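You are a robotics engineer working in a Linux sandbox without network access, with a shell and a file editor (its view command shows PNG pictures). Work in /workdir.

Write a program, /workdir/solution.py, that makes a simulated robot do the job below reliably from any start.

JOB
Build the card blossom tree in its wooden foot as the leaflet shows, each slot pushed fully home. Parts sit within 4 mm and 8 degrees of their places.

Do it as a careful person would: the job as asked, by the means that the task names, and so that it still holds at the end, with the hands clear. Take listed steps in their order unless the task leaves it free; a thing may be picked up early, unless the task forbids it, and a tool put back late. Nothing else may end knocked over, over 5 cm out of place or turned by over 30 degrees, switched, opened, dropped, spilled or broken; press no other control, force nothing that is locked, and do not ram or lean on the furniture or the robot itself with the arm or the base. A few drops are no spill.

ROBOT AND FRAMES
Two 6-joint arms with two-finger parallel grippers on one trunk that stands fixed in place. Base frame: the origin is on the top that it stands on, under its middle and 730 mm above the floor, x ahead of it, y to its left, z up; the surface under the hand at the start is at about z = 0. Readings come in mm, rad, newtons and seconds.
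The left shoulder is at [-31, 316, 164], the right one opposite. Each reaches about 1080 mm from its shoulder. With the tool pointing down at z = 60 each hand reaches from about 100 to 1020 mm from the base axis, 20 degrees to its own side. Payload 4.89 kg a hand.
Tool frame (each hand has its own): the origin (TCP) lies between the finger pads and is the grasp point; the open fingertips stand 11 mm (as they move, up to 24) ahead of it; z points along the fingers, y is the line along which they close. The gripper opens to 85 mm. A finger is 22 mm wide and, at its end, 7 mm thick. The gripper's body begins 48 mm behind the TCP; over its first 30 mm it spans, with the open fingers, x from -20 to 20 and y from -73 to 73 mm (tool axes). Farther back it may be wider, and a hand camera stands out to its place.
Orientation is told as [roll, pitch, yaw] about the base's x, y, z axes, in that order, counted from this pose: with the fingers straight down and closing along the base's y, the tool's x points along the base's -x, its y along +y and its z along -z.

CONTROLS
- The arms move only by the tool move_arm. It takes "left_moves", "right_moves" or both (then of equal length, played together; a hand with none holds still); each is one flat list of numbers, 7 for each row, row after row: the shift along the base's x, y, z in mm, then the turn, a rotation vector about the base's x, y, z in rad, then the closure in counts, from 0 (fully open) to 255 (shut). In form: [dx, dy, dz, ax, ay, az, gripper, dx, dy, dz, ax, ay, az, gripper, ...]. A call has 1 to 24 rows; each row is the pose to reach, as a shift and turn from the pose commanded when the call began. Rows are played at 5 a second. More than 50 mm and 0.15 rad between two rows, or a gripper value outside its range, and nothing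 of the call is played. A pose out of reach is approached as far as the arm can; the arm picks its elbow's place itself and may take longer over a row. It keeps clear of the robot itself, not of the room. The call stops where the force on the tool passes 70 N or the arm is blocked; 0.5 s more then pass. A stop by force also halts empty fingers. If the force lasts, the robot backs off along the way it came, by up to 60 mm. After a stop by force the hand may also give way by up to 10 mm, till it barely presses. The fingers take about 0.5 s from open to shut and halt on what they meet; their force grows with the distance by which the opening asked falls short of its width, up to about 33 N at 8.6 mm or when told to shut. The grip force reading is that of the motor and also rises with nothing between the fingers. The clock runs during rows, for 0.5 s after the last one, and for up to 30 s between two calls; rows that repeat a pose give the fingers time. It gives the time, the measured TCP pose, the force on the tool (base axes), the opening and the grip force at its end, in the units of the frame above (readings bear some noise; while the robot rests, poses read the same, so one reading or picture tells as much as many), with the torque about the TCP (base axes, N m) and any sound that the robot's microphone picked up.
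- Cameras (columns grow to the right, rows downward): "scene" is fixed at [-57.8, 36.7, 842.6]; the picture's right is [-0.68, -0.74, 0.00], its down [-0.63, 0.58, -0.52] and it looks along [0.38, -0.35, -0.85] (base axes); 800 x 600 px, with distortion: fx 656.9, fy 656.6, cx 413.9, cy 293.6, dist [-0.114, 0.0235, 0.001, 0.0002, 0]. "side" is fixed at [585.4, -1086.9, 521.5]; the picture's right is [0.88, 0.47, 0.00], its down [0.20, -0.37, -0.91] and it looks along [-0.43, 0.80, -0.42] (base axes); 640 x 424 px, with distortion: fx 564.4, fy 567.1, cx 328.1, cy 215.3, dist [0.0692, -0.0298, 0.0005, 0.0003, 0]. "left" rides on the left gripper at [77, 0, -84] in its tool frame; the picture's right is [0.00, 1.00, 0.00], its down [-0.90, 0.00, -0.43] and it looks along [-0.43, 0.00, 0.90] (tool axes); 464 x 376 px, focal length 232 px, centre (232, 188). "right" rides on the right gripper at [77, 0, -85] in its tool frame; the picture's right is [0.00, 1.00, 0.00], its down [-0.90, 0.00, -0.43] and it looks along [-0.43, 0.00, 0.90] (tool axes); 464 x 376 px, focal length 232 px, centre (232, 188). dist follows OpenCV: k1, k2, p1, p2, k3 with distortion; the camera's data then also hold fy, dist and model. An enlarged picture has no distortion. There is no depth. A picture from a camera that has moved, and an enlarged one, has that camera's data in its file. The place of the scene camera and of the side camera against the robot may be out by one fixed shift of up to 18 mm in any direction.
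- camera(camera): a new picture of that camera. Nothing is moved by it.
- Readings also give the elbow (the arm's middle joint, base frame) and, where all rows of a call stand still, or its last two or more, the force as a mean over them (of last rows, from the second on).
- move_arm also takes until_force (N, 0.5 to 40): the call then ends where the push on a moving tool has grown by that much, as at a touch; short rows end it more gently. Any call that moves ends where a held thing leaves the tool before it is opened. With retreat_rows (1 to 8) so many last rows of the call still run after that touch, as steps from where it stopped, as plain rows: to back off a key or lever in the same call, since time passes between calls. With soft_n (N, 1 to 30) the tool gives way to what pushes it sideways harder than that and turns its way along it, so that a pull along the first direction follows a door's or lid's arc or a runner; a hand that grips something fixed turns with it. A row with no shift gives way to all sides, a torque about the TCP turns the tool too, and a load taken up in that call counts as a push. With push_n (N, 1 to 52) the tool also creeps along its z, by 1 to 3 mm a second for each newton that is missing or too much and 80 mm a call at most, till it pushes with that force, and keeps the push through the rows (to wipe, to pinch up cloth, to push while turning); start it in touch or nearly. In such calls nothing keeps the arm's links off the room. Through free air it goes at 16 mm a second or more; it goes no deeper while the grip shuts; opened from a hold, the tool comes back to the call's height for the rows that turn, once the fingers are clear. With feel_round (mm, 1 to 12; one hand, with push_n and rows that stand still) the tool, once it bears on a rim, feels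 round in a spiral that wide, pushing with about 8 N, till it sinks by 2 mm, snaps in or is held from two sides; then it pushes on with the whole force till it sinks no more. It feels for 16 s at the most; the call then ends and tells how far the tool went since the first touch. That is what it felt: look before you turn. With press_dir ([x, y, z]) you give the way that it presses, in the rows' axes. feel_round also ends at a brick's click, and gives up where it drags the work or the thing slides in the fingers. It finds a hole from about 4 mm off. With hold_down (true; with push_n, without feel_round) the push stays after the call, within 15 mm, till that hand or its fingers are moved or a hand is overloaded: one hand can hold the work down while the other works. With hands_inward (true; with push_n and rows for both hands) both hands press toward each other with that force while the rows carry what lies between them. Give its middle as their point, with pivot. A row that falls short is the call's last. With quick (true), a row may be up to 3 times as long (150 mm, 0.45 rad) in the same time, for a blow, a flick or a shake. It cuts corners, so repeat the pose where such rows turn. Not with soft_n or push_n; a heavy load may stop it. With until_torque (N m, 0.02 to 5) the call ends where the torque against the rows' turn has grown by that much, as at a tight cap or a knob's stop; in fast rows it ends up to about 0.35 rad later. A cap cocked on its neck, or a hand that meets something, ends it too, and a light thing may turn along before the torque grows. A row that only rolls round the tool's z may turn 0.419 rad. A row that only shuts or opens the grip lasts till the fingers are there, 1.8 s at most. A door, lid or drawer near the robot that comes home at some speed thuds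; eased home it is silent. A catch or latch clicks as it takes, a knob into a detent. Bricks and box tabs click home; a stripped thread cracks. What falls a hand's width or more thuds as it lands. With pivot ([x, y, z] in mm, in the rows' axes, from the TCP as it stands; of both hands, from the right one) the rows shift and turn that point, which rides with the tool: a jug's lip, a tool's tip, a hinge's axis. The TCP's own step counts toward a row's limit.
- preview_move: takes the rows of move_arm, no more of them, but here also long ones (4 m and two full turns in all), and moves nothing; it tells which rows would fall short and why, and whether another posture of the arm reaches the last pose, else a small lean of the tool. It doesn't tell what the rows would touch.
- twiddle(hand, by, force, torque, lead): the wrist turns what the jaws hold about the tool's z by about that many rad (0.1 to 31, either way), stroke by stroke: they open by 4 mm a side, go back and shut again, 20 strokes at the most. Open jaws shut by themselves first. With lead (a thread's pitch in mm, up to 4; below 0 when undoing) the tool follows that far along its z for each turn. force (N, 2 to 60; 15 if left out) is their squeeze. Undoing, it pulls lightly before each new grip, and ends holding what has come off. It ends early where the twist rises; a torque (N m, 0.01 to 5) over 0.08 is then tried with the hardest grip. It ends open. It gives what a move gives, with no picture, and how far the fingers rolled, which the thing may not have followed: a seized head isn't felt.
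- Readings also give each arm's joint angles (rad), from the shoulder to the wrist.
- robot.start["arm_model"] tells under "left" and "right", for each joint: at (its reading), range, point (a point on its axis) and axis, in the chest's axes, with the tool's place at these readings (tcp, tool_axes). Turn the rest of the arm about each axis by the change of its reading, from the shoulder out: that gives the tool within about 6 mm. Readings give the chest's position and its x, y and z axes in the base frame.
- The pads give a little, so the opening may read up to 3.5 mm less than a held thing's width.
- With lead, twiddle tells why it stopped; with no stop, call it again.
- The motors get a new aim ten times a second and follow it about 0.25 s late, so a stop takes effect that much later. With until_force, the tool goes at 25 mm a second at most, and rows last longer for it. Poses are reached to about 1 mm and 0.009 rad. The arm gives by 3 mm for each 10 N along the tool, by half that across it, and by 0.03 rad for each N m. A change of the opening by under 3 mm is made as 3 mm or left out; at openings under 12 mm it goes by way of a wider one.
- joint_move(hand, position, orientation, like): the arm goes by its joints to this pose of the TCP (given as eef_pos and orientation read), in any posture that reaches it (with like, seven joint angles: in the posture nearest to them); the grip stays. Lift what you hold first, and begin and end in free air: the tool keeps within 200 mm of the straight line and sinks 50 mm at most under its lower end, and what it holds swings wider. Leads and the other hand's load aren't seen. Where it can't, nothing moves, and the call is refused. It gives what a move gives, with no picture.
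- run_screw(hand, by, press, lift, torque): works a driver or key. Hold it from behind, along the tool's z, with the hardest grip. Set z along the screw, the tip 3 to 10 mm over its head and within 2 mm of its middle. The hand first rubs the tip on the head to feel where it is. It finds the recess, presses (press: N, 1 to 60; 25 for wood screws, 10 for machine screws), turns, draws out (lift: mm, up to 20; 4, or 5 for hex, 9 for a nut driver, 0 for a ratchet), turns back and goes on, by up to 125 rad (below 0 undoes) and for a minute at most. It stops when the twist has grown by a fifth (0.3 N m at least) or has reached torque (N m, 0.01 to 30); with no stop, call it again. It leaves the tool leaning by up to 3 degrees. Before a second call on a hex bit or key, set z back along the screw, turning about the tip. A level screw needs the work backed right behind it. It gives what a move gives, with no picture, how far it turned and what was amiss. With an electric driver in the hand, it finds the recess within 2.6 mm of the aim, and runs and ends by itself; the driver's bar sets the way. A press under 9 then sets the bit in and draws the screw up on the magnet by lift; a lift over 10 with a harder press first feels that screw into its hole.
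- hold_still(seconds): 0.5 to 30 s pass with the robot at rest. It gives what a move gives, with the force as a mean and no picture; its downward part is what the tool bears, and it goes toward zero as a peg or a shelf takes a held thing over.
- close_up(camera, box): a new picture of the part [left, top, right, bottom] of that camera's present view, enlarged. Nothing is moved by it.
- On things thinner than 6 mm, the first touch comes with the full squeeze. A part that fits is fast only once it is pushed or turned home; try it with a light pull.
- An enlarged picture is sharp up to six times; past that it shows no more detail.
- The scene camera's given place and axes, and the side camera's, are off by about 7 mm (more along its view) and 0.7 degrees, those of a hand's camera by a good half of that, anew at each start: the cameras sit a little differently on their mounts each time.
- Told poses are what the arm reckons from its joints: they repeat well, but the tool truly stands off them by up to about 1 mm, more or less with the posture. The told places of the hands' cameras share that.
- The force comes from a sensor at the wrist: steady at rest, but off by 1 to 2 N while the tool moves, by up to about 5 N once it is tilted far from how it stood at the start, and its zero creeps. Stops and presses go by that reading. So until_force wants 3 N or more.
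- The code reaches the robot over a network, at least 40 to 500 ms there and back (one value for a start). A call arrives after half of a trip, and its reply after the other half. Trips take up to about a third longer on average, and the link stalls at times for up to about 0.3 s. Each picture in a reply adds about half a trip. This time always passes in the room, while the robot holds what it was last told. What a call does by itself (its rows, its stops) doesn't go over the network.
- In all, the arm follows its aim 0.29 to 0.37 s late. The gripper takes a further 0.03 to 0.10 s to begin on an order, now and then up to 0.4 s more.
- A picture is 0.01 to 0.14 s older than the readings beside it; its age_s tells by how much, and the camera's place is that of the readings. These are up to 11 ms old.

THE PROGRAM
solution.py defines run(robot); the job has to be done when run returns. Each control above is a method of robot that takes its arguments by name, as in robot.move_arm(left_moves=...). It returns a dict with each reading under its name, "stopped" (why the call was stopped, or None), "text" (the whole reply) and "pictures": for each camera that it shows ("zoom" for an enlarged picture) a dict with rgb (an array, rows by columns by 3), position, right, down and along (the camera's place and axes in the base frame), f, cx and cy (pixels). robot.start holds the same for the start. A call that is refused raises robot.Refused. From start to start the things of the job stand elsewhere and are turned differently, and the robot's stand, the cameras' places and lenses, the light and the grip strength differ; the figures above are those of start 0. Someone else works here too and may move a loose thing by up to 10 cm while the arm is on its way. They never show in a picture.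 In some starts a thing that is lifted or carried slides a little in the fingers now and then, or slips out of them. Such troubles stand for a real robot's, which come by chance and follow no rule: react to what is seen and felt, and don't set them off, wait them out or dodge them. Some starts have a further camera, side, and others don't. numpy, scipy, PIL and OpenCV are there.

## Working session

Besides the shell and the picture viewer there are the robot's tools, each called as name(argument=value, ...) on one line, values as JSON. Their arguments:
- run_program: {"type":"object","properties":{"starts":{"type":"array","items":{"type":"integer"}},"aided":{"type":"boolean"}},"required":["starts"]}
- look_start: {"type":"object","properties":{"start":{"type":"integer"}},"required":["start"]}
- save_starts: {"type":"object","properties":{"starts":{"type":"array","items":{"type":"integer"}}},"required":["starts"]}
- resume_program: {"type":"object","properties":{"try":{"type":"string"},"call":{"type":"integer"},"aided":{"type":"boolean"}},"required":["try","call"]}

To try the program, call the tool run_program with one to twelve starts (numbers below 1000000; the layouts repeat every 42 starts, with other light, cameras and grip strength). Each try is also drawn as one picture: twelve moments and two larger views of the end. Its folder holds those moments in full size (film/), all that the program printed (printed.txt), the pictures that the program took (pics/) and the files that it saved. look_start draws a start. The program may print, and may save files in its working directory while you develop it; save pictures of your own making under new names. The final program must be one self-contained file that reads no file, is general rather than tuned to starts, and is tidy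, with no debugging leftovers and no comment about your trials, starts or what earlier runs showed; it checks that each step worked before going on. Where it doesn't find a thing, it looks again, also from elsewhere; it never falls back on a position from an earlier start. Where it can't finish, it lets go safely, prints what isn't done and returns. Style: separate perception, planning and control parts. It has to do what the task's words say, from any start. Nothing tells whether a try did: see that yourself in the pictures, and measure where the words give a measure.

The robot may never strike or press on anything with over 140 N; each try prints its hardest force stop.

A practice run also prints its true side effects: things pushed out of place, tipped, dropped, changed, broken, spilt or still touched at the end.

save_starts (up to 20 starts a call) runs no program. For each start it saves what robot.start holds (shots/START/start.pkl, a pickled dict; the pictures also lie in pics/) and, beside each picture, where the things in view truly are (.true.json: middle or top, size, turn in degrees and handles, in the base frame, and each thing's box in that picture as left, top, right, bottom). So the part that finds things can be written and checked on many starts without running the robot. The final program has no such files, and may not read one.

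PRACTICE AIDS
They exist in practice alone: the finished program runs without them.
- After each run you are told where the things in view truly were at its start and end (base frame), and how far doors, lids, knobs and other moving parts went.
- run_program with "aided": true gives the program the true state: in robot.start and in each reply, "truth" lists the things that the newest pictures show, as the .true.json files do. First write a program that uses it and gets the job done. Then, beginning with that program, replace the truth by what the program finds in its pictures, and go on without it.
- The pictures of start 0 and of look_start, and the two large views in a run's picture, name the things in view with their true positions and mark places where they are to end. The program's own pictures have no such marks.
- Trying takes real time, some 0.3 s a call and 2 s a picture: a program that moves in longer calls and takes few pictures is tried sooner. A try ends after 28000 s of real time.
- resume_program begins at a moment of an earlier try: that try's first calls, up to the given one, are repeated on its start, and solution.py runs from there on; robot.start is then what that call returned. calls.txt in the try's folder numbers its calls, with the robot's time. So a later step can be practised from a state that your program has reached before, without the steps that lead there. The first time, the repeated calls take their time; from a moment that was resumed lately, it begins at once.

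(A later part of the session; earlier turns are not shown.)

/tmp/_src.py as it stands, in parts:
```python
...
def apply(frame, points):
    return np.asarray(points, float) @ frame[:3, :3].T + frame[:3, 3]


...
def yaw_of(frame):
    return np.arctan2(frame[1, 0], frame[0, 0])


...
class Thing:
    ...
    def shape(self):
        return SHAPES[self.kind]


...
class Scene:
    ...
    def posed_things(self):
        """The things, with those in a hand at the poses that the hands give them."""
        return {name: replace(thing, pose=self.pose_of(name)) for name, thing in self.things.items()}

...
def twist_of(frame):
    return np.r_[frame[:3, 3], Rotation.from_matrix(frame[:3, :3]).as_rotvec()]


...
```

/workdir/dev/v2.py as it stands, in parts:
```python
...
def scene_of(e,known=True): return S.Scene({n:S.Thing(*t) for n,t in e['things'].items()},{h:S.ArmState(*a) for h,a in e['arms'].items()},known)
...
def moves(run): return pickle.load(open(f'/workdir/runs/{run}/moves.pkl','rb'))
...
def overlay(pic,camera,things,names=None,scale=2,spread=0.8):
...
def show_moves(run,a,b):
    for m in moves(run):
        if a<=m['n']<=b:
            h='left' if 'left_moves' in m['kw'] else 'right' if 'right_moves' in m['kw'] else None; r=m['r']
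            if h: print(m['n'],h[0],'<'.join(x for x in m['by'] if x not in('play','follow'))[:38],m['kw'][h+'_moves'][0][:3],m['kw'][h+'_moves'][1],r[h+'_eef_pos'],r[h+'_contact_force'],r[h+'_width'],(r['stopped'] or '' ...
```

```bash
cd /workdir/dev; ./py <<'E' | cut -c1-330
run='027_start124'
show_moves(run,272,293)
show_moves(run,302,312)
M={m['n']:m for m in moves(run)}; L=log(run)
print([ (e['n'],e['hand'][0],e['by'][1],round(e.get('score',0),2)) for e in L if 270<e['n']<316])
for n in (284,285,286,287): print(n,M[n]['text'] if n in M else None,M[n]['r']['right_orientation'] if n in M else None)
E
```

```text
273 r shift<pick<perform<build<run [0.0, 0.0, 45.0] 7 [236.6, -187.0, 105.9] [-0.7, 1.3, 2.3] 2.4 
274 r go<go_to<approach<place [-7.46, -20.13, 221.28] 15 [229.1, -207.1, 327.1] [0.1, 0.2, -0.1] 2.4 
277 r shift<go_to_height<approach<place<perf [-0.0, -0.0, -119.72] 10 [229.3, -206.9, 207.6] [0.2, 0.3, 0.4] 2.4 
280 r slide<align<approach<place [-2.23, -0.78, -0.22] 1 [227.5, -207.8, 207.5] [0.6, 0.0, 0.1] 2.4 
282 r shift<go_to_height<push_down<place<per [-0.0, -0.0, -16.72] 6 [227.2, -207.7, 190.1] [-0.1, -0.4, 0.4] 2.4 
283 r shift<go_to_height<push_down<place<per [-0.0, -0.0, -31.62] 22 [227.2, -207.1, 175.1] [-0.2, 0.4, 1.2] 2.4 stopped in row 13 (right hand)
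284 r shift<push_down<place<perform<build [0.0, 0.0, 3.0] 2 [227.0, -207.3, 177.3] [0.0, 0.0, 0.1] 2.4 
285 r shift<go_to_height<push_down<place<per [-0.0, -0.0, -18.82] 13 [227.0, -206.7, 174.8] [0.4, 0.2, 0.7] 2.4 stopped in row 5 (right hand):
286 r shift<go_to_height<place<perform<build [0.0, 0.0, 45.0] 7 [226.8, -207.8, 219.6] [0.2, -0.3, -0.3] 2.4 
289 l go<go_to<visit<measure_hold [263.56, -130.63, 0.05] 15 [110.3, 188.4, 651.0] [-0.7, 0.4, -0.4] 16.8 
290 l go<go_to<visit<measure_hold [75.51, -221.29, -315.85] 16 [185.8, -32.7, 335.5] [1.2, -0.9, -0.6] 16.8 
302 r slide<align<approach<place [-0.06, 0.58, -0.41] 1 [227.3, -207.8, 207.7] [0.3, -0.1, 0.3] 2.4 
304 r shift<go_to_height<push_down<place<per [-0.0, -0.0, -17.41] 6 [227.3, -207.9, 190.1] [-0.1, -0.2, 1.1] 2.4 
305 r shift<go_to_height<push_down<place<per [-0.0, -0.0, -31.81] 22 [227.4, -207.3, 174.8] [0.1, 0.2, 1.1] 2.4 stopped in row 14 (right hand)
306 r shift<push_down<place<perform<build [0.0, 0.0, 3.0] 2 [227.4, -207.3, 177.6] [0.4, -0.4, -0.1] 2.4 
307 r shift<go_to_height<push_down<place<per [-0.0, -0.0, -19.31] 14 [227.4, -207.3, 174.5] [0.2, -0.9, 0.2] 2.4 stopped in row 5 (right hand):
308 r shift<go_to_height<place<perform<build [0.0, 0.0, 45.0] 7 [227.3, -207.4, 219.2] [0.6, -0.4, 0.1] 2.4 
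311 l go<go_to<visit<measure_hold [340.27, -351.12, 33.69] 15 [185.8, -32.2, 685.2] [1.0, -0.7, -1.1] 16.8 
312 l go<go_to<visit<measure_hold [-0.23, -0.32, -350.21] 10 [185.1, -32.3, 335.4] [1.2, -0.7, -0.7] 16.8 
[(276, 'r', 'approach', 0), (279, 'r', 'look', np.float64(0.64)), (288, 'r', 'look', np.float64(0.65)), (292, 'l', 'held_pose', 0), (293, 'l', 'held_pose', 0), (298, 'r', 'approach', 0), (301, 'r', 'look', np.float64(0.65)), (310, 'r', 'look', np.float64(0.64)), (314, 'l', 'held_pose', 0), (315, 'l', 'held_pose', 0)]
284 [] [-0.005, 0.501, 0.245]
285 ["stopped in row 5 (right hand): the force on the tool changed by as much as was asked; the commanded pose now lies on the row's line, as far along as the tool got"] [-0.005, 0.501, 0.245]
286 [] [-0.005, 0.501, 0.245]
287 [] [-0.005, 0.501, 0.245]
```

```bash
cd /workdir/dev; ./py <<'E' | cut -c1-330
run='027_start104'
show_moves(run,58,82)
for r in ('027_start104','027_start86','027_start92','027_start124','027_start106','027_start111','027_start115'):
    for m in moves(r):
        t=[x for x in m['text'] if 'as much as was asked' not in x and x.strip()]
        if t: print(r,m['n'],m['by'][1:4],t)
E
```

```text
58 r slide<align<approach<take_hold [-0.61, 0.09, 0.09] 1 [135.7, -655.2, 183.0] [-0.7, 0.9, 1.0] 17.3 
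60 r shift<go_to_height<take_hold<pick<perf [-0.0, -0.0, -44.61] 12 [135.7, -655.6, 138.1] [-1.1, 0.4, 1.4] 17.3 
61 r open<grip<take_hold<pick<perform [0.0, 0.0, 0.0] 2 [135.8, -655.9, 138.3] [-1.0, 0.5, 1.1] 2.9 
63 r shift<pick<perform<build<run [0.0, 0.0, 45.0] 7 [135.5, -655.9, 183.7] [-0.9, 1.2, 0.4] 2.9 
64 r go<go_to<approach<place [0.0, 0.0, 220.0] 7 [135.8, -655.9, 403.9] [-1.0, 1.4, 0.2] 2.9 
65 r go<go_to<approach<place [160.2, 124.01, 131.44] 13 [295.8, -531.9, 534.4] [0.3, 0.2, -0.6] 2.9 
66 r go<go_to<approach<place [-21.11, 212.8, 117.15] 13 [274.4, -319.1, 652.3] [0.1, -0.4, 0.6] 2.9 
67 r go<go_to<approach<place [93.5, -130.71, -347.0] 12 [367.8, -449.6, 304.9] [0.4, 0.1, -0.3] 2.9 
70 r shift<go_to_height<approach<place<perf [-0.0, -0.0, -119.6] 10 [368.2, -450.3, 185.6] [0.6, 0.5, 0.1] 2.9 
73 r slide<align<approach<place [-0.32, 0.88, -0.4] 1 [368.1, -448.7, 185.4] [0.5, 0.4, -0.1] 2.9 
75 r shift<go_to_height<push_down<place<per [-0.0, -0.0, -17.1] 6 [368.6, -448.7, 176.1] [0.6, 0.5, 2.4] 2.9 stopped in row 6 (right hand):
76 r shift<push_down<place<perform<build [0.0, 0.0, 3.0] 2 [367.7, -448.9, 178.8] [0.1, -0.2, -0.1] 2.9 
77 r shift<go_to_height<push_down<place<per [-0.0, -0.0, -21.25] 15 [368.2, -448.5, 176.3] [0.9, 0.5, 1.0] 2.9 stopped in row 6 (right hand):
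78 r shift<go_to_height<place<perform<build [0.0, 0.0, 39.0] 6 [367.9, -448.9, 215.2] [1.1, 0.3, -0.3] 2.9 
81 l go<go_to<visit<measure_hold [177.42, -133.04, 0.35] 9 [24.3, 186.3, 651.5] [-0.6, 0.5, 0.3] 16.7 
82 l go<go_to<visit<measure_hold [229.47, -448.0, -331.26] 19 [253.3, -262.5, 320.7] [-2.2, 3.5, -2.1] 16.7 
027_start104 1 ['shift', 'build', 'run'] ['head pan, tilt: [-0.997, 0.949]']
027_start104 2 ['open', 'build', 'run'] ['head pan, tilt: [-0.997, 0.949]']
027_start104 3 ['shift', 'build', 'run'] ['head pan, tilt: [-0.997, 0.949]']
027_start104 4 ['open', 'build', 'run'] ['head pan, tilt: [-0.997, 0.949]']
027_start104 5 ['follow', 'go', 'rest'] ['head pan, tilt: [-0.997, 0.949]']
027_start104 6 ['follow', 'go', 'rest'] ['head pan, tilt: [-0.997, 0.949]']
027_start104 7 ['follow', 'go', 'go_to'] ['head pan, tilt: [-0.997, 0.949]']
027_start104 8 ['visit', 'survey', 'get_ready'] ['head pan, tilt: [-0.997, 0.949]']
027_start104 11 ['follow', 'go', 'go_to'] ['head pan, tilt: [-0.997, 0.949]']
027_start104 12 ['visit', 'survey', 'get_ready'] ['head pan, tilt: [-0.997, 0.949]']
027_start104 15 ['follow', 'go', 'go_to'] ['head pan, tilt: [-0.997, 0.949]']
027_start104 16 ['visit', 'survey', 'get_ready'] ['head pan, tilt: [-0.997, 0.949]']
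027_start104 19 ['follow', 'go', 'go_to'] ['head pan, tilt: [-0.997, 0.949]']
027_start104 20 ['visit', 'survey', 'get_ready'] ['head pan, tilt: [-0.997, 0.949]']
027_start104 23 ['follow', 'go', 'go_to'] ['head pan, tilt: [-0.997, 0.949]']
027_start104 24 ['visit', 'calibrate', 'get_ready'] ['head pan, tilt: [-0.997, 0.949]']
027_start104 26 ['follow', 'go', 'go_to'] ['head pan, tilt: [-0.997, 0.949]']
027_start104 27 ['visit', 'calibrate', 'get_ready'] ['head pan, tilt: [-0.997, 0.949]']
027_start104 29 ['follow', 'go', 'go_to'] ['head pan, tilt: [-0.997, 0.949]']
027_start104 30 ['visit', 'calibrate', 'get_ready'] ['head pan, tilt: [-0.997, 0.949]']
027_start104 32 ['follow', 'go', 'rest'] ['head pan, tilt: [-0.997, 0.949]']
027_start104 33 ['follow', 'go', 'rest'] ['head pan, tilt: [-0.997, 0.949]']
027_start104 34 ['follow', 'go', 'go_to'] ['head pan, tilt: [-0.997, 0.949]']
027_start104 35 ['visit', 'calibrate', 'get_ready'] ['head pan, tilt: [-0.997, 0.949]']
027_start104 37 ['follow', 'go', 'go_to'] ['head pan, tilt: [-0.997, 0.949]']
027_start104 38 ['visit', 'calibrate', 'get_ready'] ['head pan, tilt: [-0.997, 0.949]']
027_start104 40 ['follow', 'go', 'go_to'] ['head pan, tilt: [-0.997, 0.949]']
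027_start104 41 ['visit', 'calibrate', 'get_ready'] ['head pan, tilt: [-0.997, 0.949]']
027_start104 43 ['follow', 'go', 'go_to'] ['head pan, tilt: [-0.997, 0.949]']
027_start104 44 ['visit', 'calibrate', 'get_ready'] ['head pan, tilt: [-0.997, 0.949]']
027_start104 46 ['follow', 'go', 'go_to'] ['head pan, tilt: [-0.997, 0.949]']
027_start104 47 ['visit', 'calibrate', 'get_ready'] ['head pan, tilt: [-0.997, 0.949]']
027_start104 49 ['follow', 'go', 'go_to'] ['head pan, tilt: [-0.997, 0.949]']
027_start104 50 ['visit', 'calibrate', 'get_ready'] ['head pan, tilt: [-0.997, 0.949]']
027_start104 52 ['follow', 'go', 'go_to'] ['head pan, tilt: [-0.997, 0.949]']
027_start104 53 ['approach', 'take_hold', 'pick'] ['head pan, tilt: [-0.997, 0.949]']
027_start104 55 ['shift', 'go_to_height', 'approach'] ['head pan, tilt: [-0.997, 0.949]']
027_start104 56 ['look', 'approach', 'take_hold'] ['head pan, tilt: [-0.997, 0.949]']
027_start104 58 ['follow', 'slide', 'align'] ['head pan, tilt: [-0.997, 0.949]']
027_start104 59 ['align', 'approach', 'take_hold'] ['head pan, tilt: [-0.997, 0.949]']
027_start104 60 ['shift', 'go_to_height', 'take_hold'] ['head pan, tilt: [-0.997, 0.949]']
027_start104 61 ['open', 'grip', 'take_hold'] ['head pan, tilt: [-0.997, 0.949]']
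027_start104 62 ['grip', 'take_hold', 'pick'] ['head pan, tilt: [-0.997, 0.949]']
027_start104 63 ['shift', 'pick', 'perform'] ['head pan, tilt: [-0.997, 0.949]']
027_start104 64 ['follow', 'go', 'go_to'] ['head pan, tilt: [-0.997, 0.949]']
027_start104 65 ['follow', 'go', 'go_to'] ['head pan, tilt: [-0.997, 0.949]']
027_start104 66 ['follow', 'go', 'go_to'] ['head pan, tilt: [-0.997, 0.949]']
027_start104 67 ['follow', 'go', 'go_to'] ['head pan, tilt: [-0.997, 0.949]']
027_start104 68 ['approach', 'place', 'perform'] ['head pan, tilt: [-0.997, 0.949]']
027_start104 70 ['shift', 'go_to_height', 'approach'] ['head pan, tilt: [-0.997, 0.949]']
027_start104 71 ['look', 'approach', 'place'] ['head pan, tilt: [-0.997, 0.949]']
027_start104 73 ['follow', 'slide', 'align'] ['head pan, tilt: [-0.997, 0.949]']
027_start104 74 ['align', 'approach', 'place'] ['head pan, tilt: [-0.997, 0.949]']
027_start104 75 ['shift', 'go_to_height', 'push_down'] ['head pan, tilt: [-0.997, 0.949]']
027_start104 76 ['shift', 'push_down', 'place'] ['head pan, tilt: [-0.997, 0.949]']
027_start104 77 ['shift', 'go_to_height', 'push_down'] ['head pan, tilt: [-0.997, 0.949]']
027_start104 78 ['shift', 'go_to_height', 'place'] ['head pan, tilt: [-0.997, 0.949]']
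027_start104 79 ['look', 'place', 'perform'] ['head pan, tilt: [-0.997, 0.949]']
027_start104 81 ['follow', 'go', 'go_to'] ['head pan, tilt: [-0.997, 0.949]']
027_start104 82 ['follow', 'go', 'go_to'] ['head pan, tilt: [-0.997, 0.949]']
027_start104 83 ['visit', 'measure_hold', 'place'] ['head pan, tilt: [-0.997, 0.949]']
027_start104 86 ['follow', 'go', 'rest'] ['head pan, tilt: [-0.997, 0.949]']
027_start104 87 ['follow', 'go', 'rest'] ['head pan, tilt: [-0.997, 0.949]']
027_start104 88 ['follow', 'go', 'go_to'] ['head pan, tilt: [-0.997, 0.949]']
027_start104 89 ['follow', 'go', 'go_to'] ['head pan, tilt: [-0.997, 0.949]']
027_start104 90 ['approach', 'place', 'perform'] ['head pan, tilt: [-0.997, 0.949]']
027_start104 92 ['shift', 'go_to_height', 'approach'] ['head pan, tilt: [-0.997, 0.949]']
027_start104 93 ['look', 'approach', 'place'] ['head pan, tilt: [-0.997, 0.949]']
027_start104 95 ['follow', 'slide', 'align'] ['head pan, tilt: [-0.997, 0.949]']
027_start104 96 ['align', 'approach', 'place'] ['head pan, tilt: [-0.997, 0.949]']
027_start104 97 ['shift', 'go_to_height', 'push_down'] ['head pan, tilt: [-0.997, 0.949]']
027_start104 98 ['shift', 'go_to_height', 'push_down'] ['head pan, tilt: [-0.997, 0.949]']
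027_start104 99 ['shift', 'push_down', 'place'] ['head pan, tilt: [-0.997, 0.949]']
027_start104 100 ['shift', 'go_to_height', 'push_down'] ['head pan, tilt: [-0.997, 0.949]']
027_start104 101 ['open', 'let_go', 'place'] ['head pan, tilt: [-0.997, 0.949]']
027_start104 102 ['shift', 'go_to_height', 'let_go'] ['head pan, tilt: [-0.997, 0.949]']
027_start104 103 ['look', 'place', 'perform'] ['head pan, tilt: [-0.997, 0.949]']
027_start104 105 ['follow', 'go', 'rest'] ['head pan, tilt: [-0.997, 0.949]']
027_start104 106 ['follow', 'go', 'rest'] ['head pan, tilt: [-0.997, 0.949]']
027_start104 107 ['follow', 'go', 'go_to'] ['head pan, tilt: [-0.997, 0.949]']
027_start104 108 ['follow', 'go', 'go_to'] ['head pan, tilt: [-0.997, 0.949]']
027_start104 109 ['visit', 'inspect', 'place'] ['head pan, tilt: [-0.997, 0.949]']
027_start104 111 ['follow', 'go', 'go_to'] ['head pan, tilt: [-0.997, 0.949]']
027_start104 112 ['visit', 'inspect', 'place'] ['head pan, tilt: [-0.997, 0.949]']
027_start104 114 ['follow', 'go', 'go_to'] ['head pan, tilt: [-0.997, 0.949]']
027_start104 115 ['visit', 'inspect', 'place'] ['head pan, tilt: [-0.997, 0.949]']
027_start104 117 ['follow', 'go', 'rest'] ['head pan, tilt: [-0.997, 0.949]']
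027_start104 118 ['follow', 'go', 'rest'] ['head pan, tilt: [-0.997, 0.949]']
027_start104 119 ['follow', 'go', 'go_to'] ['head pan, tilt: [-0.997, 0.949]']
027_start104 120 ['follow', 'go', 'go_to'] ['head pan, tilt: [-0.997, 0.949]']
027_start104 121 ['approach', 'take_hold', 'pick'] ['head pan, tilt: [-0.997, 0.949]']
027_start104 123 ['shift', 'go_to_height', 'approach'] ['head pan, tilt: [-0.997, 0.949]']
027_start104 124 ['look', 'approach', 'take_hold'] ['head pan, tilt: [-0.997, 0.949]']
027_start104 126 ['follow', 'slide', 'align'] ['head pan, tilt: [-0.997, 0.949]']
027_start104 127 ['align', 'approach', 'take_hold'] ['head pan, tilt: [-0.997, 0.949]']
027_start104 128 ['shift', 'go_to_height', 'take_hold'] ['head pan, tilt: [-0.997, 0.949]']
027_start104 129 ['open', 'grip', 'take_hold'] ['head pan, tilt: [-0.997, 0.949]']
027_start104 130 ['grip', 'take_hold', 'pick'] ['head pan, tilt: [-0.997, 0.949]']
027_start104 131 ['shift', 'pick', 'perform'] ['head pan, tilt: [-0.997, 0.949]']
027_start104 132 ['follow', 'go', 'go_to'] ['head pan, tilt: [-0.997, 0.949]']
027_start104 133 ['approach', 'place', 'perform'] ['head pan, tilt: [-0.997, 0.949]']
027_start104 135 ['shift', 'go_to_height', 'approach'] ['head pan, tilt: [-0.997, 0.949]']
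027_start104 136 ['look', 'approach', 'place'] ['head pan, tilt: [-0.997, 0.949]']
027_start104 138 ['follow', 'slide', 'align'] ['head pan, tilt: [-0.997, 0.949]']
027_start104 139 ['align', 'approach', 'place'] ['head pan, tilt: [-0.997, 0.949]']
027_start104 140 ['shift', 'align', 'approach'] ['head pan, tilt: [-0.997, 0.949]']
027_start104 141 ['align', 'approach', 'place'] ['head pan, tilt: [-0.997, 0.949]']
027_start104 142 ['shift', 'go_to_height', 'push_down'] ['head pan, tilt: [-0.997, 0.949]']
027_start104 143 ['shift', 'go_to_height', 'push_down'] ['head pan, tilt: [-0.997, 0.949]']
027_start104 144 ['shift', 'go_to_height', 'push_down'] ['head pan, tilt: [-0.997, 0.949]']
027_start104 145 ['open', 'let_go', 'place'] ['head pan, tilt: [-0.997, 0.949]']
027_start104 146 ['shift', 'go_to_height', 'let_go'] ['head pan, tilt: [-0.997, 0.949]']
027_start104 147 ['look', 'place', 'perform'] ['head pan, tilt: [-0.997, 0.949]']
027_start104 149 ['follow', 'go', 'go_to'] ['head pan, tilt: [-0.997, 0.949]']
027_start104 150 ['approach', 'take_hold', 'pick'] ['head pan, tilt: [-0.997, 0.949]']
027_start104 152 ['shift', 'go_to_height', 'approach'] ['head pan, tilt: [-0.997, 0.949]']
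027_start104 153 ['look', 'approach', 'take_hold'] ['head pan, tilt: [-0.997, 0.949]']
027_start104 155 ['follow', 'slide', 'align'] ['head pan, tilt: [-0.997, 0.949]']
027_start104 156 ['align', 'approach', 'take_hold'] ['head pan, tilt: [-0.997, 0.949]']
027_start104 157 ['shift', 'go_to_height', 'take_hold'] ['head pan, tilt: [-0.997, 0.949]']
027_start104 158 ['open', 'grip', 'take_hold'] ['head pan, tilt: [-0.997, 0.949]']
027_start104 159 ['grip', 'take_hold', 'pick'] ['head pan, tilt: [-0.997, 0.949]']
027_start104 160 ['shift', 'pick', 'perform'] ['head pan, tilt: [-0.997, 0.949]']
027_start104 161 ['follow', 'go', 'go_to'] ['head pan, tilt: [-0.997, 0.949]']
027_start104 162 ['follow', 'go', 'go_to'] ['head pan, tilt: [-0.997, 0.949]']
027_start104 163 ['approach', 'place', 'perform'] ['head pan, tilt: [-0.997, 0.949]']
027_start104 165 ['shift', 'go_to_height', 'approach'] ['head pan, tilt: [-0.997, 0.949]']
027_start104 166 ['look', 'approach', 'place'] ['head pan, tilt: [-0.997, 0.949]']
027_start104 168 ['follow', 'slide', 'align'] ['head pan, tilt: [-0.997, 0.949]']
027_start104 169 ['align', 'approach', 'place'] ['head pan, tilt: [-0.997, 0.949]']
027_start104 170 ['shift', 'go_to_height', 'push_down'] ['head pan, tilt: [-0.997, 0.949]']
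027_start104 171 ['shift', 'go_to_height', 'push_down'] ['head pan, tilt: [-0.997, 0.949]']
027_start104 172 ['open', 'let_go', 'place'] ['head pan, tilt: [-0.997, 0.949]']
027_start104 173 ['shift', 'go_to_height', 'let_go'] ['head pan, tilt: [-0.997, 0.949]']
027_start104 174 ['look', 'place', 'perform'] ['head pan, tilt: [-0.997, 0.949]']
027_start104 176 ['follow', 'go', 'rest'] ['head pan, tilt: [-0.997, 0.949]']
027_start104 177 ['follow', 'go', 'rest'] ['head pan, tilt: [-0.997, 0.949]']
027_start104 178 ['follow', 'go', 'rest'] ['head pan, tilt: [-0.997, 0.949]']
027_start104 179 ['follow', 'go', 'go_to'] ['head pan, tilt: [-0.997, 0.949]']
027_start104 180 ['follow', 'go', 'go_to'] ['head pan, tilt: [-0.997, 0.949]']
027_start104 181 ['follow', 'go', 'go_to'] ['head pan, tilt: [-0.997, 0.949]']
027_start104 182 ['approach', 'take_hold', 'pick'] ['head pan, tilt: [-0.997, 0.949]']
027_start104 184 ['shift', 'go_to_height', 'approach'] ['head pan, tilt: [-0.997, 0.949]']
027_start104 185 ['look', 'approach', 'take_hold'] ['head pan, tilt: [-0.997, 0.949]']
027_start104 187 ['follow', 'slide', 'align'] ['head pan, tilt: [-0.997, 0.949]']
027_start104 188 ['align', 'approach', 'take_hold'] ['head pan, tilt: [-0.997, 0.949]']
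027_start104 189 ['shift', 'go_to_height', 'take_hold'] ['head pan, tilt: [-0.997, 0.949]']
027_start104 190 ['open', 'grip', 'take_hold'] ['head pan, tilt: [-0.997, 0.949]']
027_start104 191 ['grip', 'take_hold', 'pick'] ['head pan, tilt: [-0.997, 0.949]']
027_start104 192 ['shift', 'pick', 'perform'] ['head pan, tilt: [-0.997, 0.949]']
027_start104 193 ['follow', 'go', 'go_to'] ['head pan, tilt: [-0.997, 0.949]']
027_start104 194 ['approach', 'place', 'perform'] ['head pan, tilt: [-0.997, 0.949]']
027_start104 196 ['shift', 'go_to_height', 'approach'] ['head pan, tilt: [-0.997, 0.949]']
027_start104 197 ['look', 'approach', 'place'] ['head pan, tilt: [-0.997, 0.949]']
027_start104 199 ['follow', 'slide', 'align'] ['head pan, tilt: [-0.997, 0.949]']
027_start104 200 ['align', 'approach', 'place'] ['head pan, tilt: [-0.997, 0.949]']
027_start104 201 ['shift', 'align', 'approach'] ['head pan, tilt: [-0.997, 0.949]']
027_start104 202 ['align', 'approach', 'place'] ['head pan, tilt: [-0.997, 0.949]']
027_start104 203 ['shift', 'align', 'approach'] ['head pan, tilt: [-0.997, 0.949]']
027_start104 204 ['align', 'approach', 'place'] ['head pan, tilt: [-0.997, 0.949]']
< truncated lines 177-207 >
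...ace'] ['head pan, tilt: [-0.997, 0.949]']
027_start104 241 ['shift', 'go_to_height', 'push_down'] ['head pan, tilt: [-0.997, 0.949]']
027_start104 242 ['shift', 'go_to_height', 'push_down'] ['head pan, tilt: [-0.997, 0.949]']
027_start104 243 ['open', 'let_go', 'place'] ['head pan, tilt: [-0.997, 0.949]']
027_start104 244 ['shift', 'go_to_height', 'let_go'] ['head pan, tilt: [-0.997, 0.949]']
027_start104 245 ['look', 'place', 'perform'] ['head pan, tilt: [-0.997, 0.949]']
027_start104 247 ['follow', 'go', 'rest'] ['head pan, tilt: [-0.997, 0.949]']
027_start104 248 ['follow', 'go', 'rest'] ['head pan, tilt: [-0.997, 0.949]']
027_start104 249 ['follow', 'go', 'go_to'] ['head pan, tilt: [-0.997, 0.949]']
027_start104 250 ['follow', 'go', 'go_to'] ['head pan, tilt: [-0.997, 0.949]']
027_start104 251 ['follow', 'go', 'go_to'] ['head pan, tilt: [-0.997, 0.949]']
027_start104 252 ['approach', 'take_hold', 'pick'] ['head pan, tilt: [-0.997, 0.949]']
027_start104 254 ['shift', 'go_to_height', 'approach'] ['head pan, tilt: [-0.997, 0.949]']
027_start104 255 ['look', 'approach', 'take_hold'] ['head pan, tilt: [-0.997, 0.949]']
027_start104 257 ['follow', 'slide', 'align'] ['head pan, tilt: [-0.997, 0.949]']
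027_start104 258 ['align', 'approach', 'take_hold'] ['head pan, tilt: [-0.997, 0.949]']
027_start104 259 ['shift', 'go_to_height', 'take_hold'] ['head pan, tilt: [-0.997, 0.949]']
027_start104 260 ['open', 'grip', 'take_hold'] ['head pan, tilt: [-0.997, 0.949]']
027_start104 261 ['grip', 'take_hold', 'pick'] ['head pan, tilt: [-0.997, 0.949]']
027_start104 262 ['shift', 'pick', 'perform'] ['head pan, tilt: [-0.997, 0.949]']
027_start104 263 ['follow', 'go', 'go_to'] ['head pan, tilt: [-0.997, 0.949]']
027_start104 264 ['follow', 'go', 'go_to'] ['head pan, tilt: [-0.997, 0.949]']
027_start104 265 ['approach', 'place', 'perform'] ['head pan, tilt: [-0.997, 0.949]']
027_start104 267 ['shift', 'go_to_height', 'approach'] ['head pan, tilt: [-0.997, 0.949]']
027_start104 268 ['look', 'approach', 'place'] ['head pan, tilt: [-0.997, 0.949]']
027_start104 270 ['follow', 'slide', 'align'] ['head pan, tilt: [-0.997, 0.949]']
027_start104 271 ['align', 'approach', 'place'] ['head pan, tilt: [-0.997, 0.949]']
027_start104 272 ['shift', 'go_to_height', 'push_down'] ['head pan, tilt: [-0.997, 0.949]']
027_start104 273 ['shift', 'go_to_height', 'push_down'] ['head pan, tilt: [-0.997, 0.949]']
027_start104 274 ['open', 'let_go', 'place'] ['head pan, tilt: [-0.997, 0.949]']
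027_start104 275 ['shift', 'go_to_height', 'let_go'] ['head pan, tilt: [-0.997, 0.949]']
027_start104 276 ['look', 'place', 'perform'] ['head pan, tilt: [-0.997, 0.949]']
027_start104 278 ['follow', 'go', 'rest'] ['head pan, tilt: [-0.997, 0.949]']
027_start104 279 ['follow', 'go', 'rest'] ['head pan, tilt: [-0.997, 0.949]']
027_start104 280 ['follow', 'go', 'go_to'] ['head pan, tilt: [-0.997, 0.949]']
027_start104 281 ['approach', 'take_hold', 'pick'] ['head pan, tilt: [-0.997, 0.949]']
027_start104 283 ['shift', 'go_to_height', 'approach'] ['head pan, tilt: [-0.997, 0.949]']
027_start104 284 ['look', 'approach', 'take_hold'] ['head pan, tilt: [-0.997, 0.949]']
027_start104 286 ['follow', 'slide', 'align'] ['head pan, tilt: [-0.997, 0.949]']
027_start104 287 ['align', 'approach', 'take_hold'] ['head pan, tilt: [-0.997, 0.949]']
027_start104 288 ['shift', 'go_to_height', 'take_hold'] ['head pan, tilt: [-0.997, 0.949]']
027_start104 289 ['open', 'grip', 'take_hold'] ['head pan, tilt: [-0.997, 0.949]']
027_start104 290 ['grip', 'take_hold', 'pick'] ['head pan, tilt: [-0.997, 0.949]']
027_start104 291 ['shift', 'pick', 'perform'] ['head pan, tilt: [-0.997, 0.949]']
027_start104 292 ['follow', 'go', 'go_to'] ['head pan, tilt: [-0.997, 0.949]']
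027_start104 293 ['follow', 'go', 'go_to'] ['head pan, tilt: [-0.997, 0.949]']
027_start104 294 ['approach', 'place', 'perform'] ['head pan, tilt: [-0.997, 0.949]']
027_start104 296 ['shift', 'go_to_height', 'approach'] ['head pan, tilt: [-0.997, 0.949]']
027_start104 297 ['look', 'approach', 'place'] ['head pan, tilt: [-0.997, 0.949]']
027_start104 299 ['follow', 'slide', 'align'] ['head pan, tilt: [-0.997, 0.949]']
027_start104 300 ['align', 'approach', 'place'] ['head pan, tilt: [-0.997, 0.949]']
027_start104 301 ['shift', 'go_to_height', 'push_down'] ['head pan, tilt: [-0.997, 0.949]']
027_start104 302 ['shift', 'go_to_height', 'push_down'] ['head pan, tilt: [-0.997, 0.949]']
027_start104 303 ['open', 'let_go', 'place'] ['head pan, tilt: [-0.997, 0.949]']
027_start104 304 ['shift', 'go_to_height', 'let_go'] ['head pan, tilt: [-0.997, 0.949]']
027_start104 305 ['look', 'place', 'perform'] ['head pan, tilt: [-0.997, 0.949]']
027_start104 307 ['follow', 'go', 'rest'] ['head pan, tilt: [-0.997, 0.949]']
027_start104 308 ['follow', 'go', 'rest'] ['head pan, tilt: [-0.997, 0.949]']
027_start104 309 ['follow', 'go', 'go_to'] ['head pan, tilt: [-0.997, 0.949]']
027_start104 310 ['follow', 'go', 'go_to'] ['head pan, tilt: [-0.997, 0.949]']
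027_start104 311 ['follow', 'go', 'go_to'] ['head pan, tilt: [-0.997, 0.949]']
027_start104 312 ['approach', 'take_hold', 'pick'] ['head pan, tilt: [-0.997, 0.949]']
027_start104 314 ['shift', 'go_to_height', 'approach'] ['head pan, tilt: [-0.997, 0.949]']
027_start104 315 ['look', 'approach', 'take_hold'] ['head pan, tilt: [-0.997, 0.949]']
027_start104 317 ['follow', 'slide', 'align'] ['head pan, tilt: [-0.997, 0.949]']
027_start104 318 ['align', 'approach', 'take_hold'] ['head pan, tilt: [-0.997, 0.949]']
027_start104 319 ['shift', 'go_to_height', 'take_hold'] ['head pan, tilt: [-0.997, 0.949]']
027_start104 320 ['open', 'grip', 'take_hold'] ['head pan, tilt: [-0.997, 0.949]']
027_start104 321 ['grip', 'take_hold', 'pick'] ['head pan, tilt: [-0.997, 0.949]']
027_start104 322 ['shift', 'pick', 'perform'] ['head pan, tilt: [-0.997, 0.949]']
027_start104 323 ['follow', 'go', 'go_to'] ['head pan, tilt: [-0.997, 0.949]']
027_start104 324 ['approach', 'place', 'perform'] ['head pan, tilt: [-0.997, 0.949]']
027_start104 326 ['shift', 'go_to_height', 'approach'] ['head pan, tilt: [-0.997, 0.949]']
027_start104 327 ['look', 'approach', 'place'] ['head pan, tilt: [-0.997, 0.949]']
027_start104 329 ['follow', 'slide', 'align'] ['head pan, tilt: [-0.997, 0.949]']
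027_start104 330 ['align', 'approach', 'place'] ['head pan, tilt: [-0.997, 0.949]']
027_start104 331 ['shift', 'align', 'approach'] ['head pan, tilt: [-0.997, 0.949]']
027_start104 332 ['align', 'approach', 'place'] ['head pan, tilt: [-0.997, 0.949]']
027_start104 333 ['shift', 'align', 'approach'] ['head pan, tilt: [-0.997, 0.949]']
027_start104 334 ['align', 'approach', 'place'] ['head pan, tilt: [-0.997, 0.949]']
027_start104 335 ['shift', 'go_to_height', 'push_down'] ['head pan, tilt: [-0.997, 0.949]']
027_start104 336 ['shift', 'go_to_height', 'push_down'] ['head pan, tilt: [-0.997, 0.949]']
027_start104 337 ['open', 'let_go', 'place'] ['head pan, tilt: [-0.997, 0.949]']
027_start104 338 ['shift', 'go_to_height', 'let_go'] ['head pan, tilt: [-0.997, 0.949]']
027_start104 339 ['look', 'place', 'perform'] ['head pan, tilt: [-0.997, 0.949]']
027_start104 341 ['follow', 'go', 'rest'] ['head pan, tilt: [-0.997, 0.949]']
027_start104 342 ['follow', 'go', 'rest'] ['head pan, tilt: [-0.997, 0.949]']
027_start104 343 ['follow', 'go', 'go_to'] ['head pan, tilt: [-0.997, 0.949]']
027_start104 344 ['follow', 'go', 'go_to'] ['head pan, tilt: [-0.997, 0.949]']
027_start104 345 ['approach', 'take_hold', 'pick'] ['head pan, tilt: [-0.997, 0.949]']
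027_start104 347 ['shift', 'go_to_height', 'approach'] ['head pan, tilt: [-0.997, 0.949]']
027_start104 348 ['look', 'approach', 'take_hold'] ['head pan, tilt: [-0.997, 0.949]']
027_start104 350 ['follow', 'slide', 'align'] ['head pan, tilt: [-0.997, 0.949]']
027_start104 351 ['align', 'approach', 'take_hold'] ['head pan, tilt: [-0.997, 0.949]']
027_start104 352 ['shift', 'go_to_height', 'take_hold'] ['head pan, tilt: [-0.997, 0.949]']
027_start104 353 ['open', 'grip', 'take_hold'] ['head pan, tilt: [-0.997, 0.949]']
027_start104 354 ['grip', 'take_hold', 'pick'] ['head pan, tilt: [-0.997, 0.949]']
027_start104 355 ['shift', 'pick', 'perform'] ['head pan, tilt: [-0.997, 0.949]']
027_start104 356 ['follow', 'go', 'go_to'] ['head pan, tilt: [-0.997, 0.949]']
027_start104 357 ['follow', 'go', 'go_to'] ['head pan, tilt: [-0.997, 0.949]']
027_start104 358 ['approach', 'place', 'perform'] ['head pan, tilt: [-0.997, 0.949]']
027_start104 360 ['shift', 'go_to_height', 'approach'] ['head pan, tilt: [-0.997, 0.949]']
027_start104 361 ['look', 'approach', 'place'] ['head pan, tilt: [-0.997, 0.949]']
027_start104 363 ['follow', 'slide', 'align'] ['head pan, tilt: [-0.997, 0.949]']
027_start104 364 ['align', 'approach', 'place'] ['head pan, tilt: [-0.997, 0.949]']
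027_start104 365 ['shift', 'go_to_height', 'push_down'] ['head pan, tilt: [-0.997, 0.949]']
027_start104 366 ['shift', 'go_to_height', 'push_down'] ['head pan, tilt: [-0.997, 0.949]']
027_start104 367 ['open', 'let_go', 'place'] ['head pan, tilt: [-0.997, 0.949]']
027_start104 368 ['shift', 'go_to_height', 'let_go'] ['head pan, tilt: [-0.997, 0.949]']
027_start104 369 ['look', 'place', 'perform'] ['head pan, tilt: [-0.997, 0.949]']
027_start104 371 ['follow', 'go', 'rest'] ['head pan, tilt: [-0.997, 0.949]']
027_start104 372 ['follow', 'go', 'rest'] ['head pan, tilt: [-0.997, 0.949]']
027_start104 373 ['follow', 'go', 'go_to'] ['head pan, tilt: [-0.997, 0.949]']
027_start104 374 ['follow', 'go', 'go_to'] ['head pan, tilt: [-0.997, 0.949]']
027_start104 375 ['follow', 'go', 'go_to'] ['head pan, tilt: [-0.997, 0.949]']
027_start104 376 ['approach', 'take_hold', 'pick'] ['head pan, tilt: [-0.997, 0.949]']
027_start104 378 ['shift', 'go_to_height', 'approach'] ['head pan, tilt: [-0.997, 0.949]']
027_start104 379 ['look', 'approach', 'take_hold'] ['head pan, tilt: [-0.997, 0.949]']
027_start104 381 ['follow', 'slide', 'align'] ['head pan, tilt: [-0.997, 0.949]']
027_start104 382 ['align', 'approach', 'take_hold'] ['head pan, tilt: [-0.997, 0.949]']
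027_start104 383 ['shift', 'align', 'approach'] ['head pan, tilt: [-0.997, 0.949]']
027_start104 384 ['align', 'approach', 'take_hold'] ['head pan, tilt: [-0.997, 0.949]']
027_start104 385 ['shift', 'align', 'approach'] ['head pan, tilt: [-0.997, 0.949]']
027_start104 386 ['align', 'approach', 'take_hold'] ['head pan, tilt: [-0.997, 0.949]']
027_start104 387 ['shift', 'align', 'approach'] ['head pan, tilt: [-0.997, 0.949]']
027_start104 388 ['align', 'approach', 'take_hold'] ['head pan, tilt: [-0.997, 0.949]']
027_start104 389 ['shift', 'align', 'approach'] ['head pan, tilt: [-0.997, 0.949]']
027_start104 390 ['shift', 'go_to_height', 'take_hold'] ['head pan, tilt: [-0.997, 0.949]']
027_start104 391 ['open', 'grip', 'take_hold'] ['head pan, tilt: [-0.997, 0.949]']
027_start104 392 ['grip', 'take_hold', 'pick'] ['head pan, tilt: [-0.997, 0.949]']
027_start104 393 ['shift', 'pick', 'perform'] ['head pan, tilt: [-0.997, 0.949]']
027_start104 394 ['follow', 'go', 'go_to'] ['head pan, tilt: [-0.997, 0.949]']
027_start104 395 ['follow', 'go', 'go_to'] ['head pan, tilt: [-0.997, 0.949]']
027_start104 396 ['approach', 'place', 'perform'] ['head pan, tilt: [-0.997, 0.949]']
027_start104 398 ['shift', 'go_to_height', 'approach'] ['head pan, tilt: [-0.997, 0.949]']
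027_start104 399 ['look', 'approach', 'place'] ['head pan, tilt: [-0.997, 0.949]']
027_start104 401 ['follow', 'slide', 'align'] ['head pan, tilt: [-0.997, 0.949]']
027_start104 402 ['align', 'approach', 'place'] ['head pan, tilt: [-0.997, 0.949]']
027_start104 403 ['shift', 'go_to_height', 'push_down'] ['head pan, tilt: [-0.997, 0.949]']
027_start104 404 ['shift', 'go_to_height', 'push_down'] ['head pan, tilt: [-0.997, 0.949]']
027_start104 405 ['open', 'let_go', 'place'] ['head pan, tilt: [-0.997, 0.949]']
027_start104 406 ['shift', 'go_to_height', 'let_go'] ['head pan, tilt: [-0.997, 0.949]']
027_start104 407 ['look', 'place', 'perform'] ['head pan, tilt: [-0.997, 0.949]']
027_start104 409 ['follow', 'go', 'rest'] ['head pan, tilt: [-0.997, 0.949]']
027_start104 410 ['follow', 'go', 'rest'] ['head pan, tilt: [-0.997, 0.949]']
027_start104 411 ['follow', 'go', 'go_to'] ['head pan, tilt: [-0.997, 0.949]']
027_start104 412 ['approach', 'take_hold', 'pick'] ['head pan, tilt: [-0.997, 0.949]']
027_start104 414 ['shift', 'go_to_height', 'approach'] ['head pan, tilt: [-0.997, 0.949]']
027_start104 415 ['look', 'approach', 'take_hold'] ['head pan, tilt: [-0.997, 0.949]']
027_start104 417 ['follow', 'slide', 'align'] ['head pan, tilt: [-0.997, 0.949]']
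027_start104 418 ['align', 'approach', 'take_hold'] ['head pan, tilt: [-0.997, 0.949]']
027_start104 419 ['shift', 'go_to_height', 'take_hold'] ['head pan, tilt: [-0.997, 0.949]']
027_start104 420 ['open', 'grip', 'take_hold'] ['head pan, tilt: [-0.997, 0.949]']
027_start104 421 ['grip', 'take_hold', 'pick'] ['head pan, tilt: [-0.997, 0.949]']
027_start104 422 ['shift', 'pick', 'perform'] ['head pan, tilt: [-0.997, 0.949]']
027_start104 423 ['follow', 'go', 'go_to'] ['head pan, tilt: [-0.997, 0.949]']
027_start104 424 ['follow', 'go', 'go_to'] ['head pan, tilt: [-0.997, 0.949]']
027_start104 425 ['approach', 'place', 'perform'] ['head pan, tilt: [-0.997, 0.949]']
027_start104 427 ['shift', 'go_to_height', 'approach'] ['head pan, tilt: [-0.997, 0.949]']
027_start104 428 ['look', 'approach', 'place'] ['head pan, tilt: [-0.997, 0.949]']
027_start104 430 ['follow', 'slide', 'align'] ['head pan, tilt: [-0.997, 0.949]']
027_start104 431 ['align', 'approach', 'place'] ['head pan, tilt: [-0.997, 0.949]']
027_start104 432 ['shift', 'go_to_height', 'push_down'] ['head pan, tilt: [-0.997, 0.949]']
027_start104 433 ['shift', 'go_to_height', 'push_down'] ['head pan, tilt: [-0.997, 0.949]']
027_start104 434 ['open', 'let_go', 'place'] ['head pan, tilt: [-0.997, 0.949]']
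027_start104 435 ['shift', 'go_to_height', 'let_go'] ['head pan, tilt: [-0.997, 0.949]']
027_start104 436 ['look', 'place', 'perform'] ['head pan, tilt: [-0.997, 0.949]']
027_start104 438 ['follow', 'go', 'rest'] ['head pan, tilt: [-0.997, 0.949]']
027_start104 439 ['follow', 'go', 'rest'] ['head pan, tilt: [-0.997, 0.949]']
027_start104 440 ['follow', 'go', 'go_to'] ['head pan, tilt: [-0.997, 0.949]']
027_start104 441 ['follow', 'go', 'go_to'] ['head pan, tilt: [-0.997, 0.949]']
027_start104 442 ['visit', 'inspect', 'build'] ['head pan, tilt: [-0.997, 0.949]']
027_start104 444 ['follow', 'go', 'go_to'] ['head pan, tilt: [-0.997, 0.949]']
027_start104 445 ['visit', 'inspect', 'build'] ['head pan, tilt: [-0.997, 0.949]']
027_start104 447 ['follow', 'go', 'go_to'] ['head pan, tilt: [-0.997, 0.949]']
027_start104 448 ['visit', 'inspect', 'build'] ['head pan, tilt: [-0.997, 0.949]']
027_start104 450 ['follow', 'go', 'rest'] ['head pan, tilt: [-0.997, 0.949]']
027_start104 451 ['follow', 'go', 'rest'] ['head pan, tilt: [-0.997, 0.949]']
```

```bash
cd /workdir/dev
./py <<'E' | cut -c1-250
run='027_start124'
L=log(run); M={m['n']:m for m in moves(run)}
for e in L:
    if 'fit' in e and e['root']=='foot' and e['n']>150:
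        f=e['fit']; tall=f.get('tall'); 
        if tall is None: continue
        print(e['n'],e['hand'][0],'foot',f['foot'][:3,3],round(np.degrees(S.yaw_of(f['foot'])),1),'tall',tall[:3,3],S.apply(tall,(-105,0,125)),round(np.degrees(S.yaw_of(tall)),1)) if e['n']<320 or e['n']>455 and e['n']<520 else 0
e=[e for e in L if e['n']==301][0]; P=pic(run,e); th=scene_of(e).posed_things(); th={n:S.replace(t,pose=e['fit'].get(n,t.pose)) for n,t in th.items()}
im=overlay(P,P.told@e['mount'],th,[n for n in e['fit']]+['disc 1 of rack5'],scale=2)
e2=[e for e in L if e['n']==292][0]; P2=pic(run,e2); im2=overlay(P2,P2.told@e2['mount'],scene_of(e2).posed_things(),list(e['fit'])+['disc 1 of rack5'],scale=2)
h=min(im.shape[0],im2.shape[0]); cv2.imwrite('/tmp/o.png',np.hstack([im[:h],im2[:h]])); print(im.shape,im2.shape)
for h in S.HANDS: print(h,S.twist_of([e for e in L if e['hand']==h][-1]['mount'])*[1,1,1,57,57,57])
E
```

```text
169 r foot [ 241.14 -312.49    0.  ] 13.9 tall [ 241.18 -312.38   12.01] [ 216.16 -210.39  137.  ] -76.3
190 l foot [ 240.31 -312.56    0.  ] 13.8 tall [ 240.21 -312.07   12.03] [ 215.54 -210.04  137.06] -76.4
198 l foot [ 240.45 -312.46    0.  ] 13.7 tall [ 240.35 -312.31   12.05] [ 215.61 -210.35  137.12] -76.3
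216 l foot [ 240.76 -312.76    0.  ] 13.8 tall [ 240.8  -312.47   12.04] [ 215.7  -210.61  137.12] -76.2
224 l foot [ 240.65 -312.64    0.  ] 13.9 tall [ 240.45 -312.3    12.05] [ 215.14 -210.45  137.1 ] -76.1
243 l foot [ 240.72 -312.67    0.  ] 13.7 tall [ 240.58 -312.69   12.01] [ 215.41 -210.74  137.  ] -76.2
251 l foot [ 240.74 -312.64    0.  ] 13.8 tall [ 240.58 -312.54   12.01] [ 215.19 -210.6   136.96] -76.1
279 r foot [ 241.32 -312.18    0.  ] 13.9 tall [ 241.51 -312.27   12.  ] [ 213.57 -211.08  137.02] -75.8
288 r foot [ 241.01 -312.54    0.  ] 14.1 tall [ 240.87 -312.83   12.01] [ 212.63 -211.68  136.99] -75.5
301 r foot [ 241.18 -312.04    0.  ] 14.0 tall [ 241.13 -311.84   12.  ] [ 212.88 -210.6   136.9 ] -75.8
310 r foot [ 241.18 -312.34    0.  ] 14.2 tall [ 241.04 -312.54   12.01] [ 211.88 -211.63  136.98] -75.2
466 r foot [ 241.56 -312.44    0.  ] 14.1 tall [ 241.66 -312.48   11.99] [ 212.87 -211.46  136.96] -75.5
474 r foot [ 241.19 -312.4     0.  ] 14.1 tall [ 241.32 -312.49   11.99] [ 212.98 -211.37  136.98] -75.7
496 l foot [ 240.57 -313.04   -0.  ] 13.9 tall [ 240.71 -313.02   12.01] [ 215.16 -211.16  136.99] -75.9
504 l foot [ 240.47 -313.14   -0.  ] 14.0 tall [ 240.53 -313.14   12.  ] [ 215.08 -211.27  137.  ] -76.0
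(752, 928, 3) (752, 928, 3)
left [ 0.71  0.64 -4.33  0.37  0.33  0.36]
right [-2.64 -1.11  2.71 -0.08 -0.37 -0.26]
```

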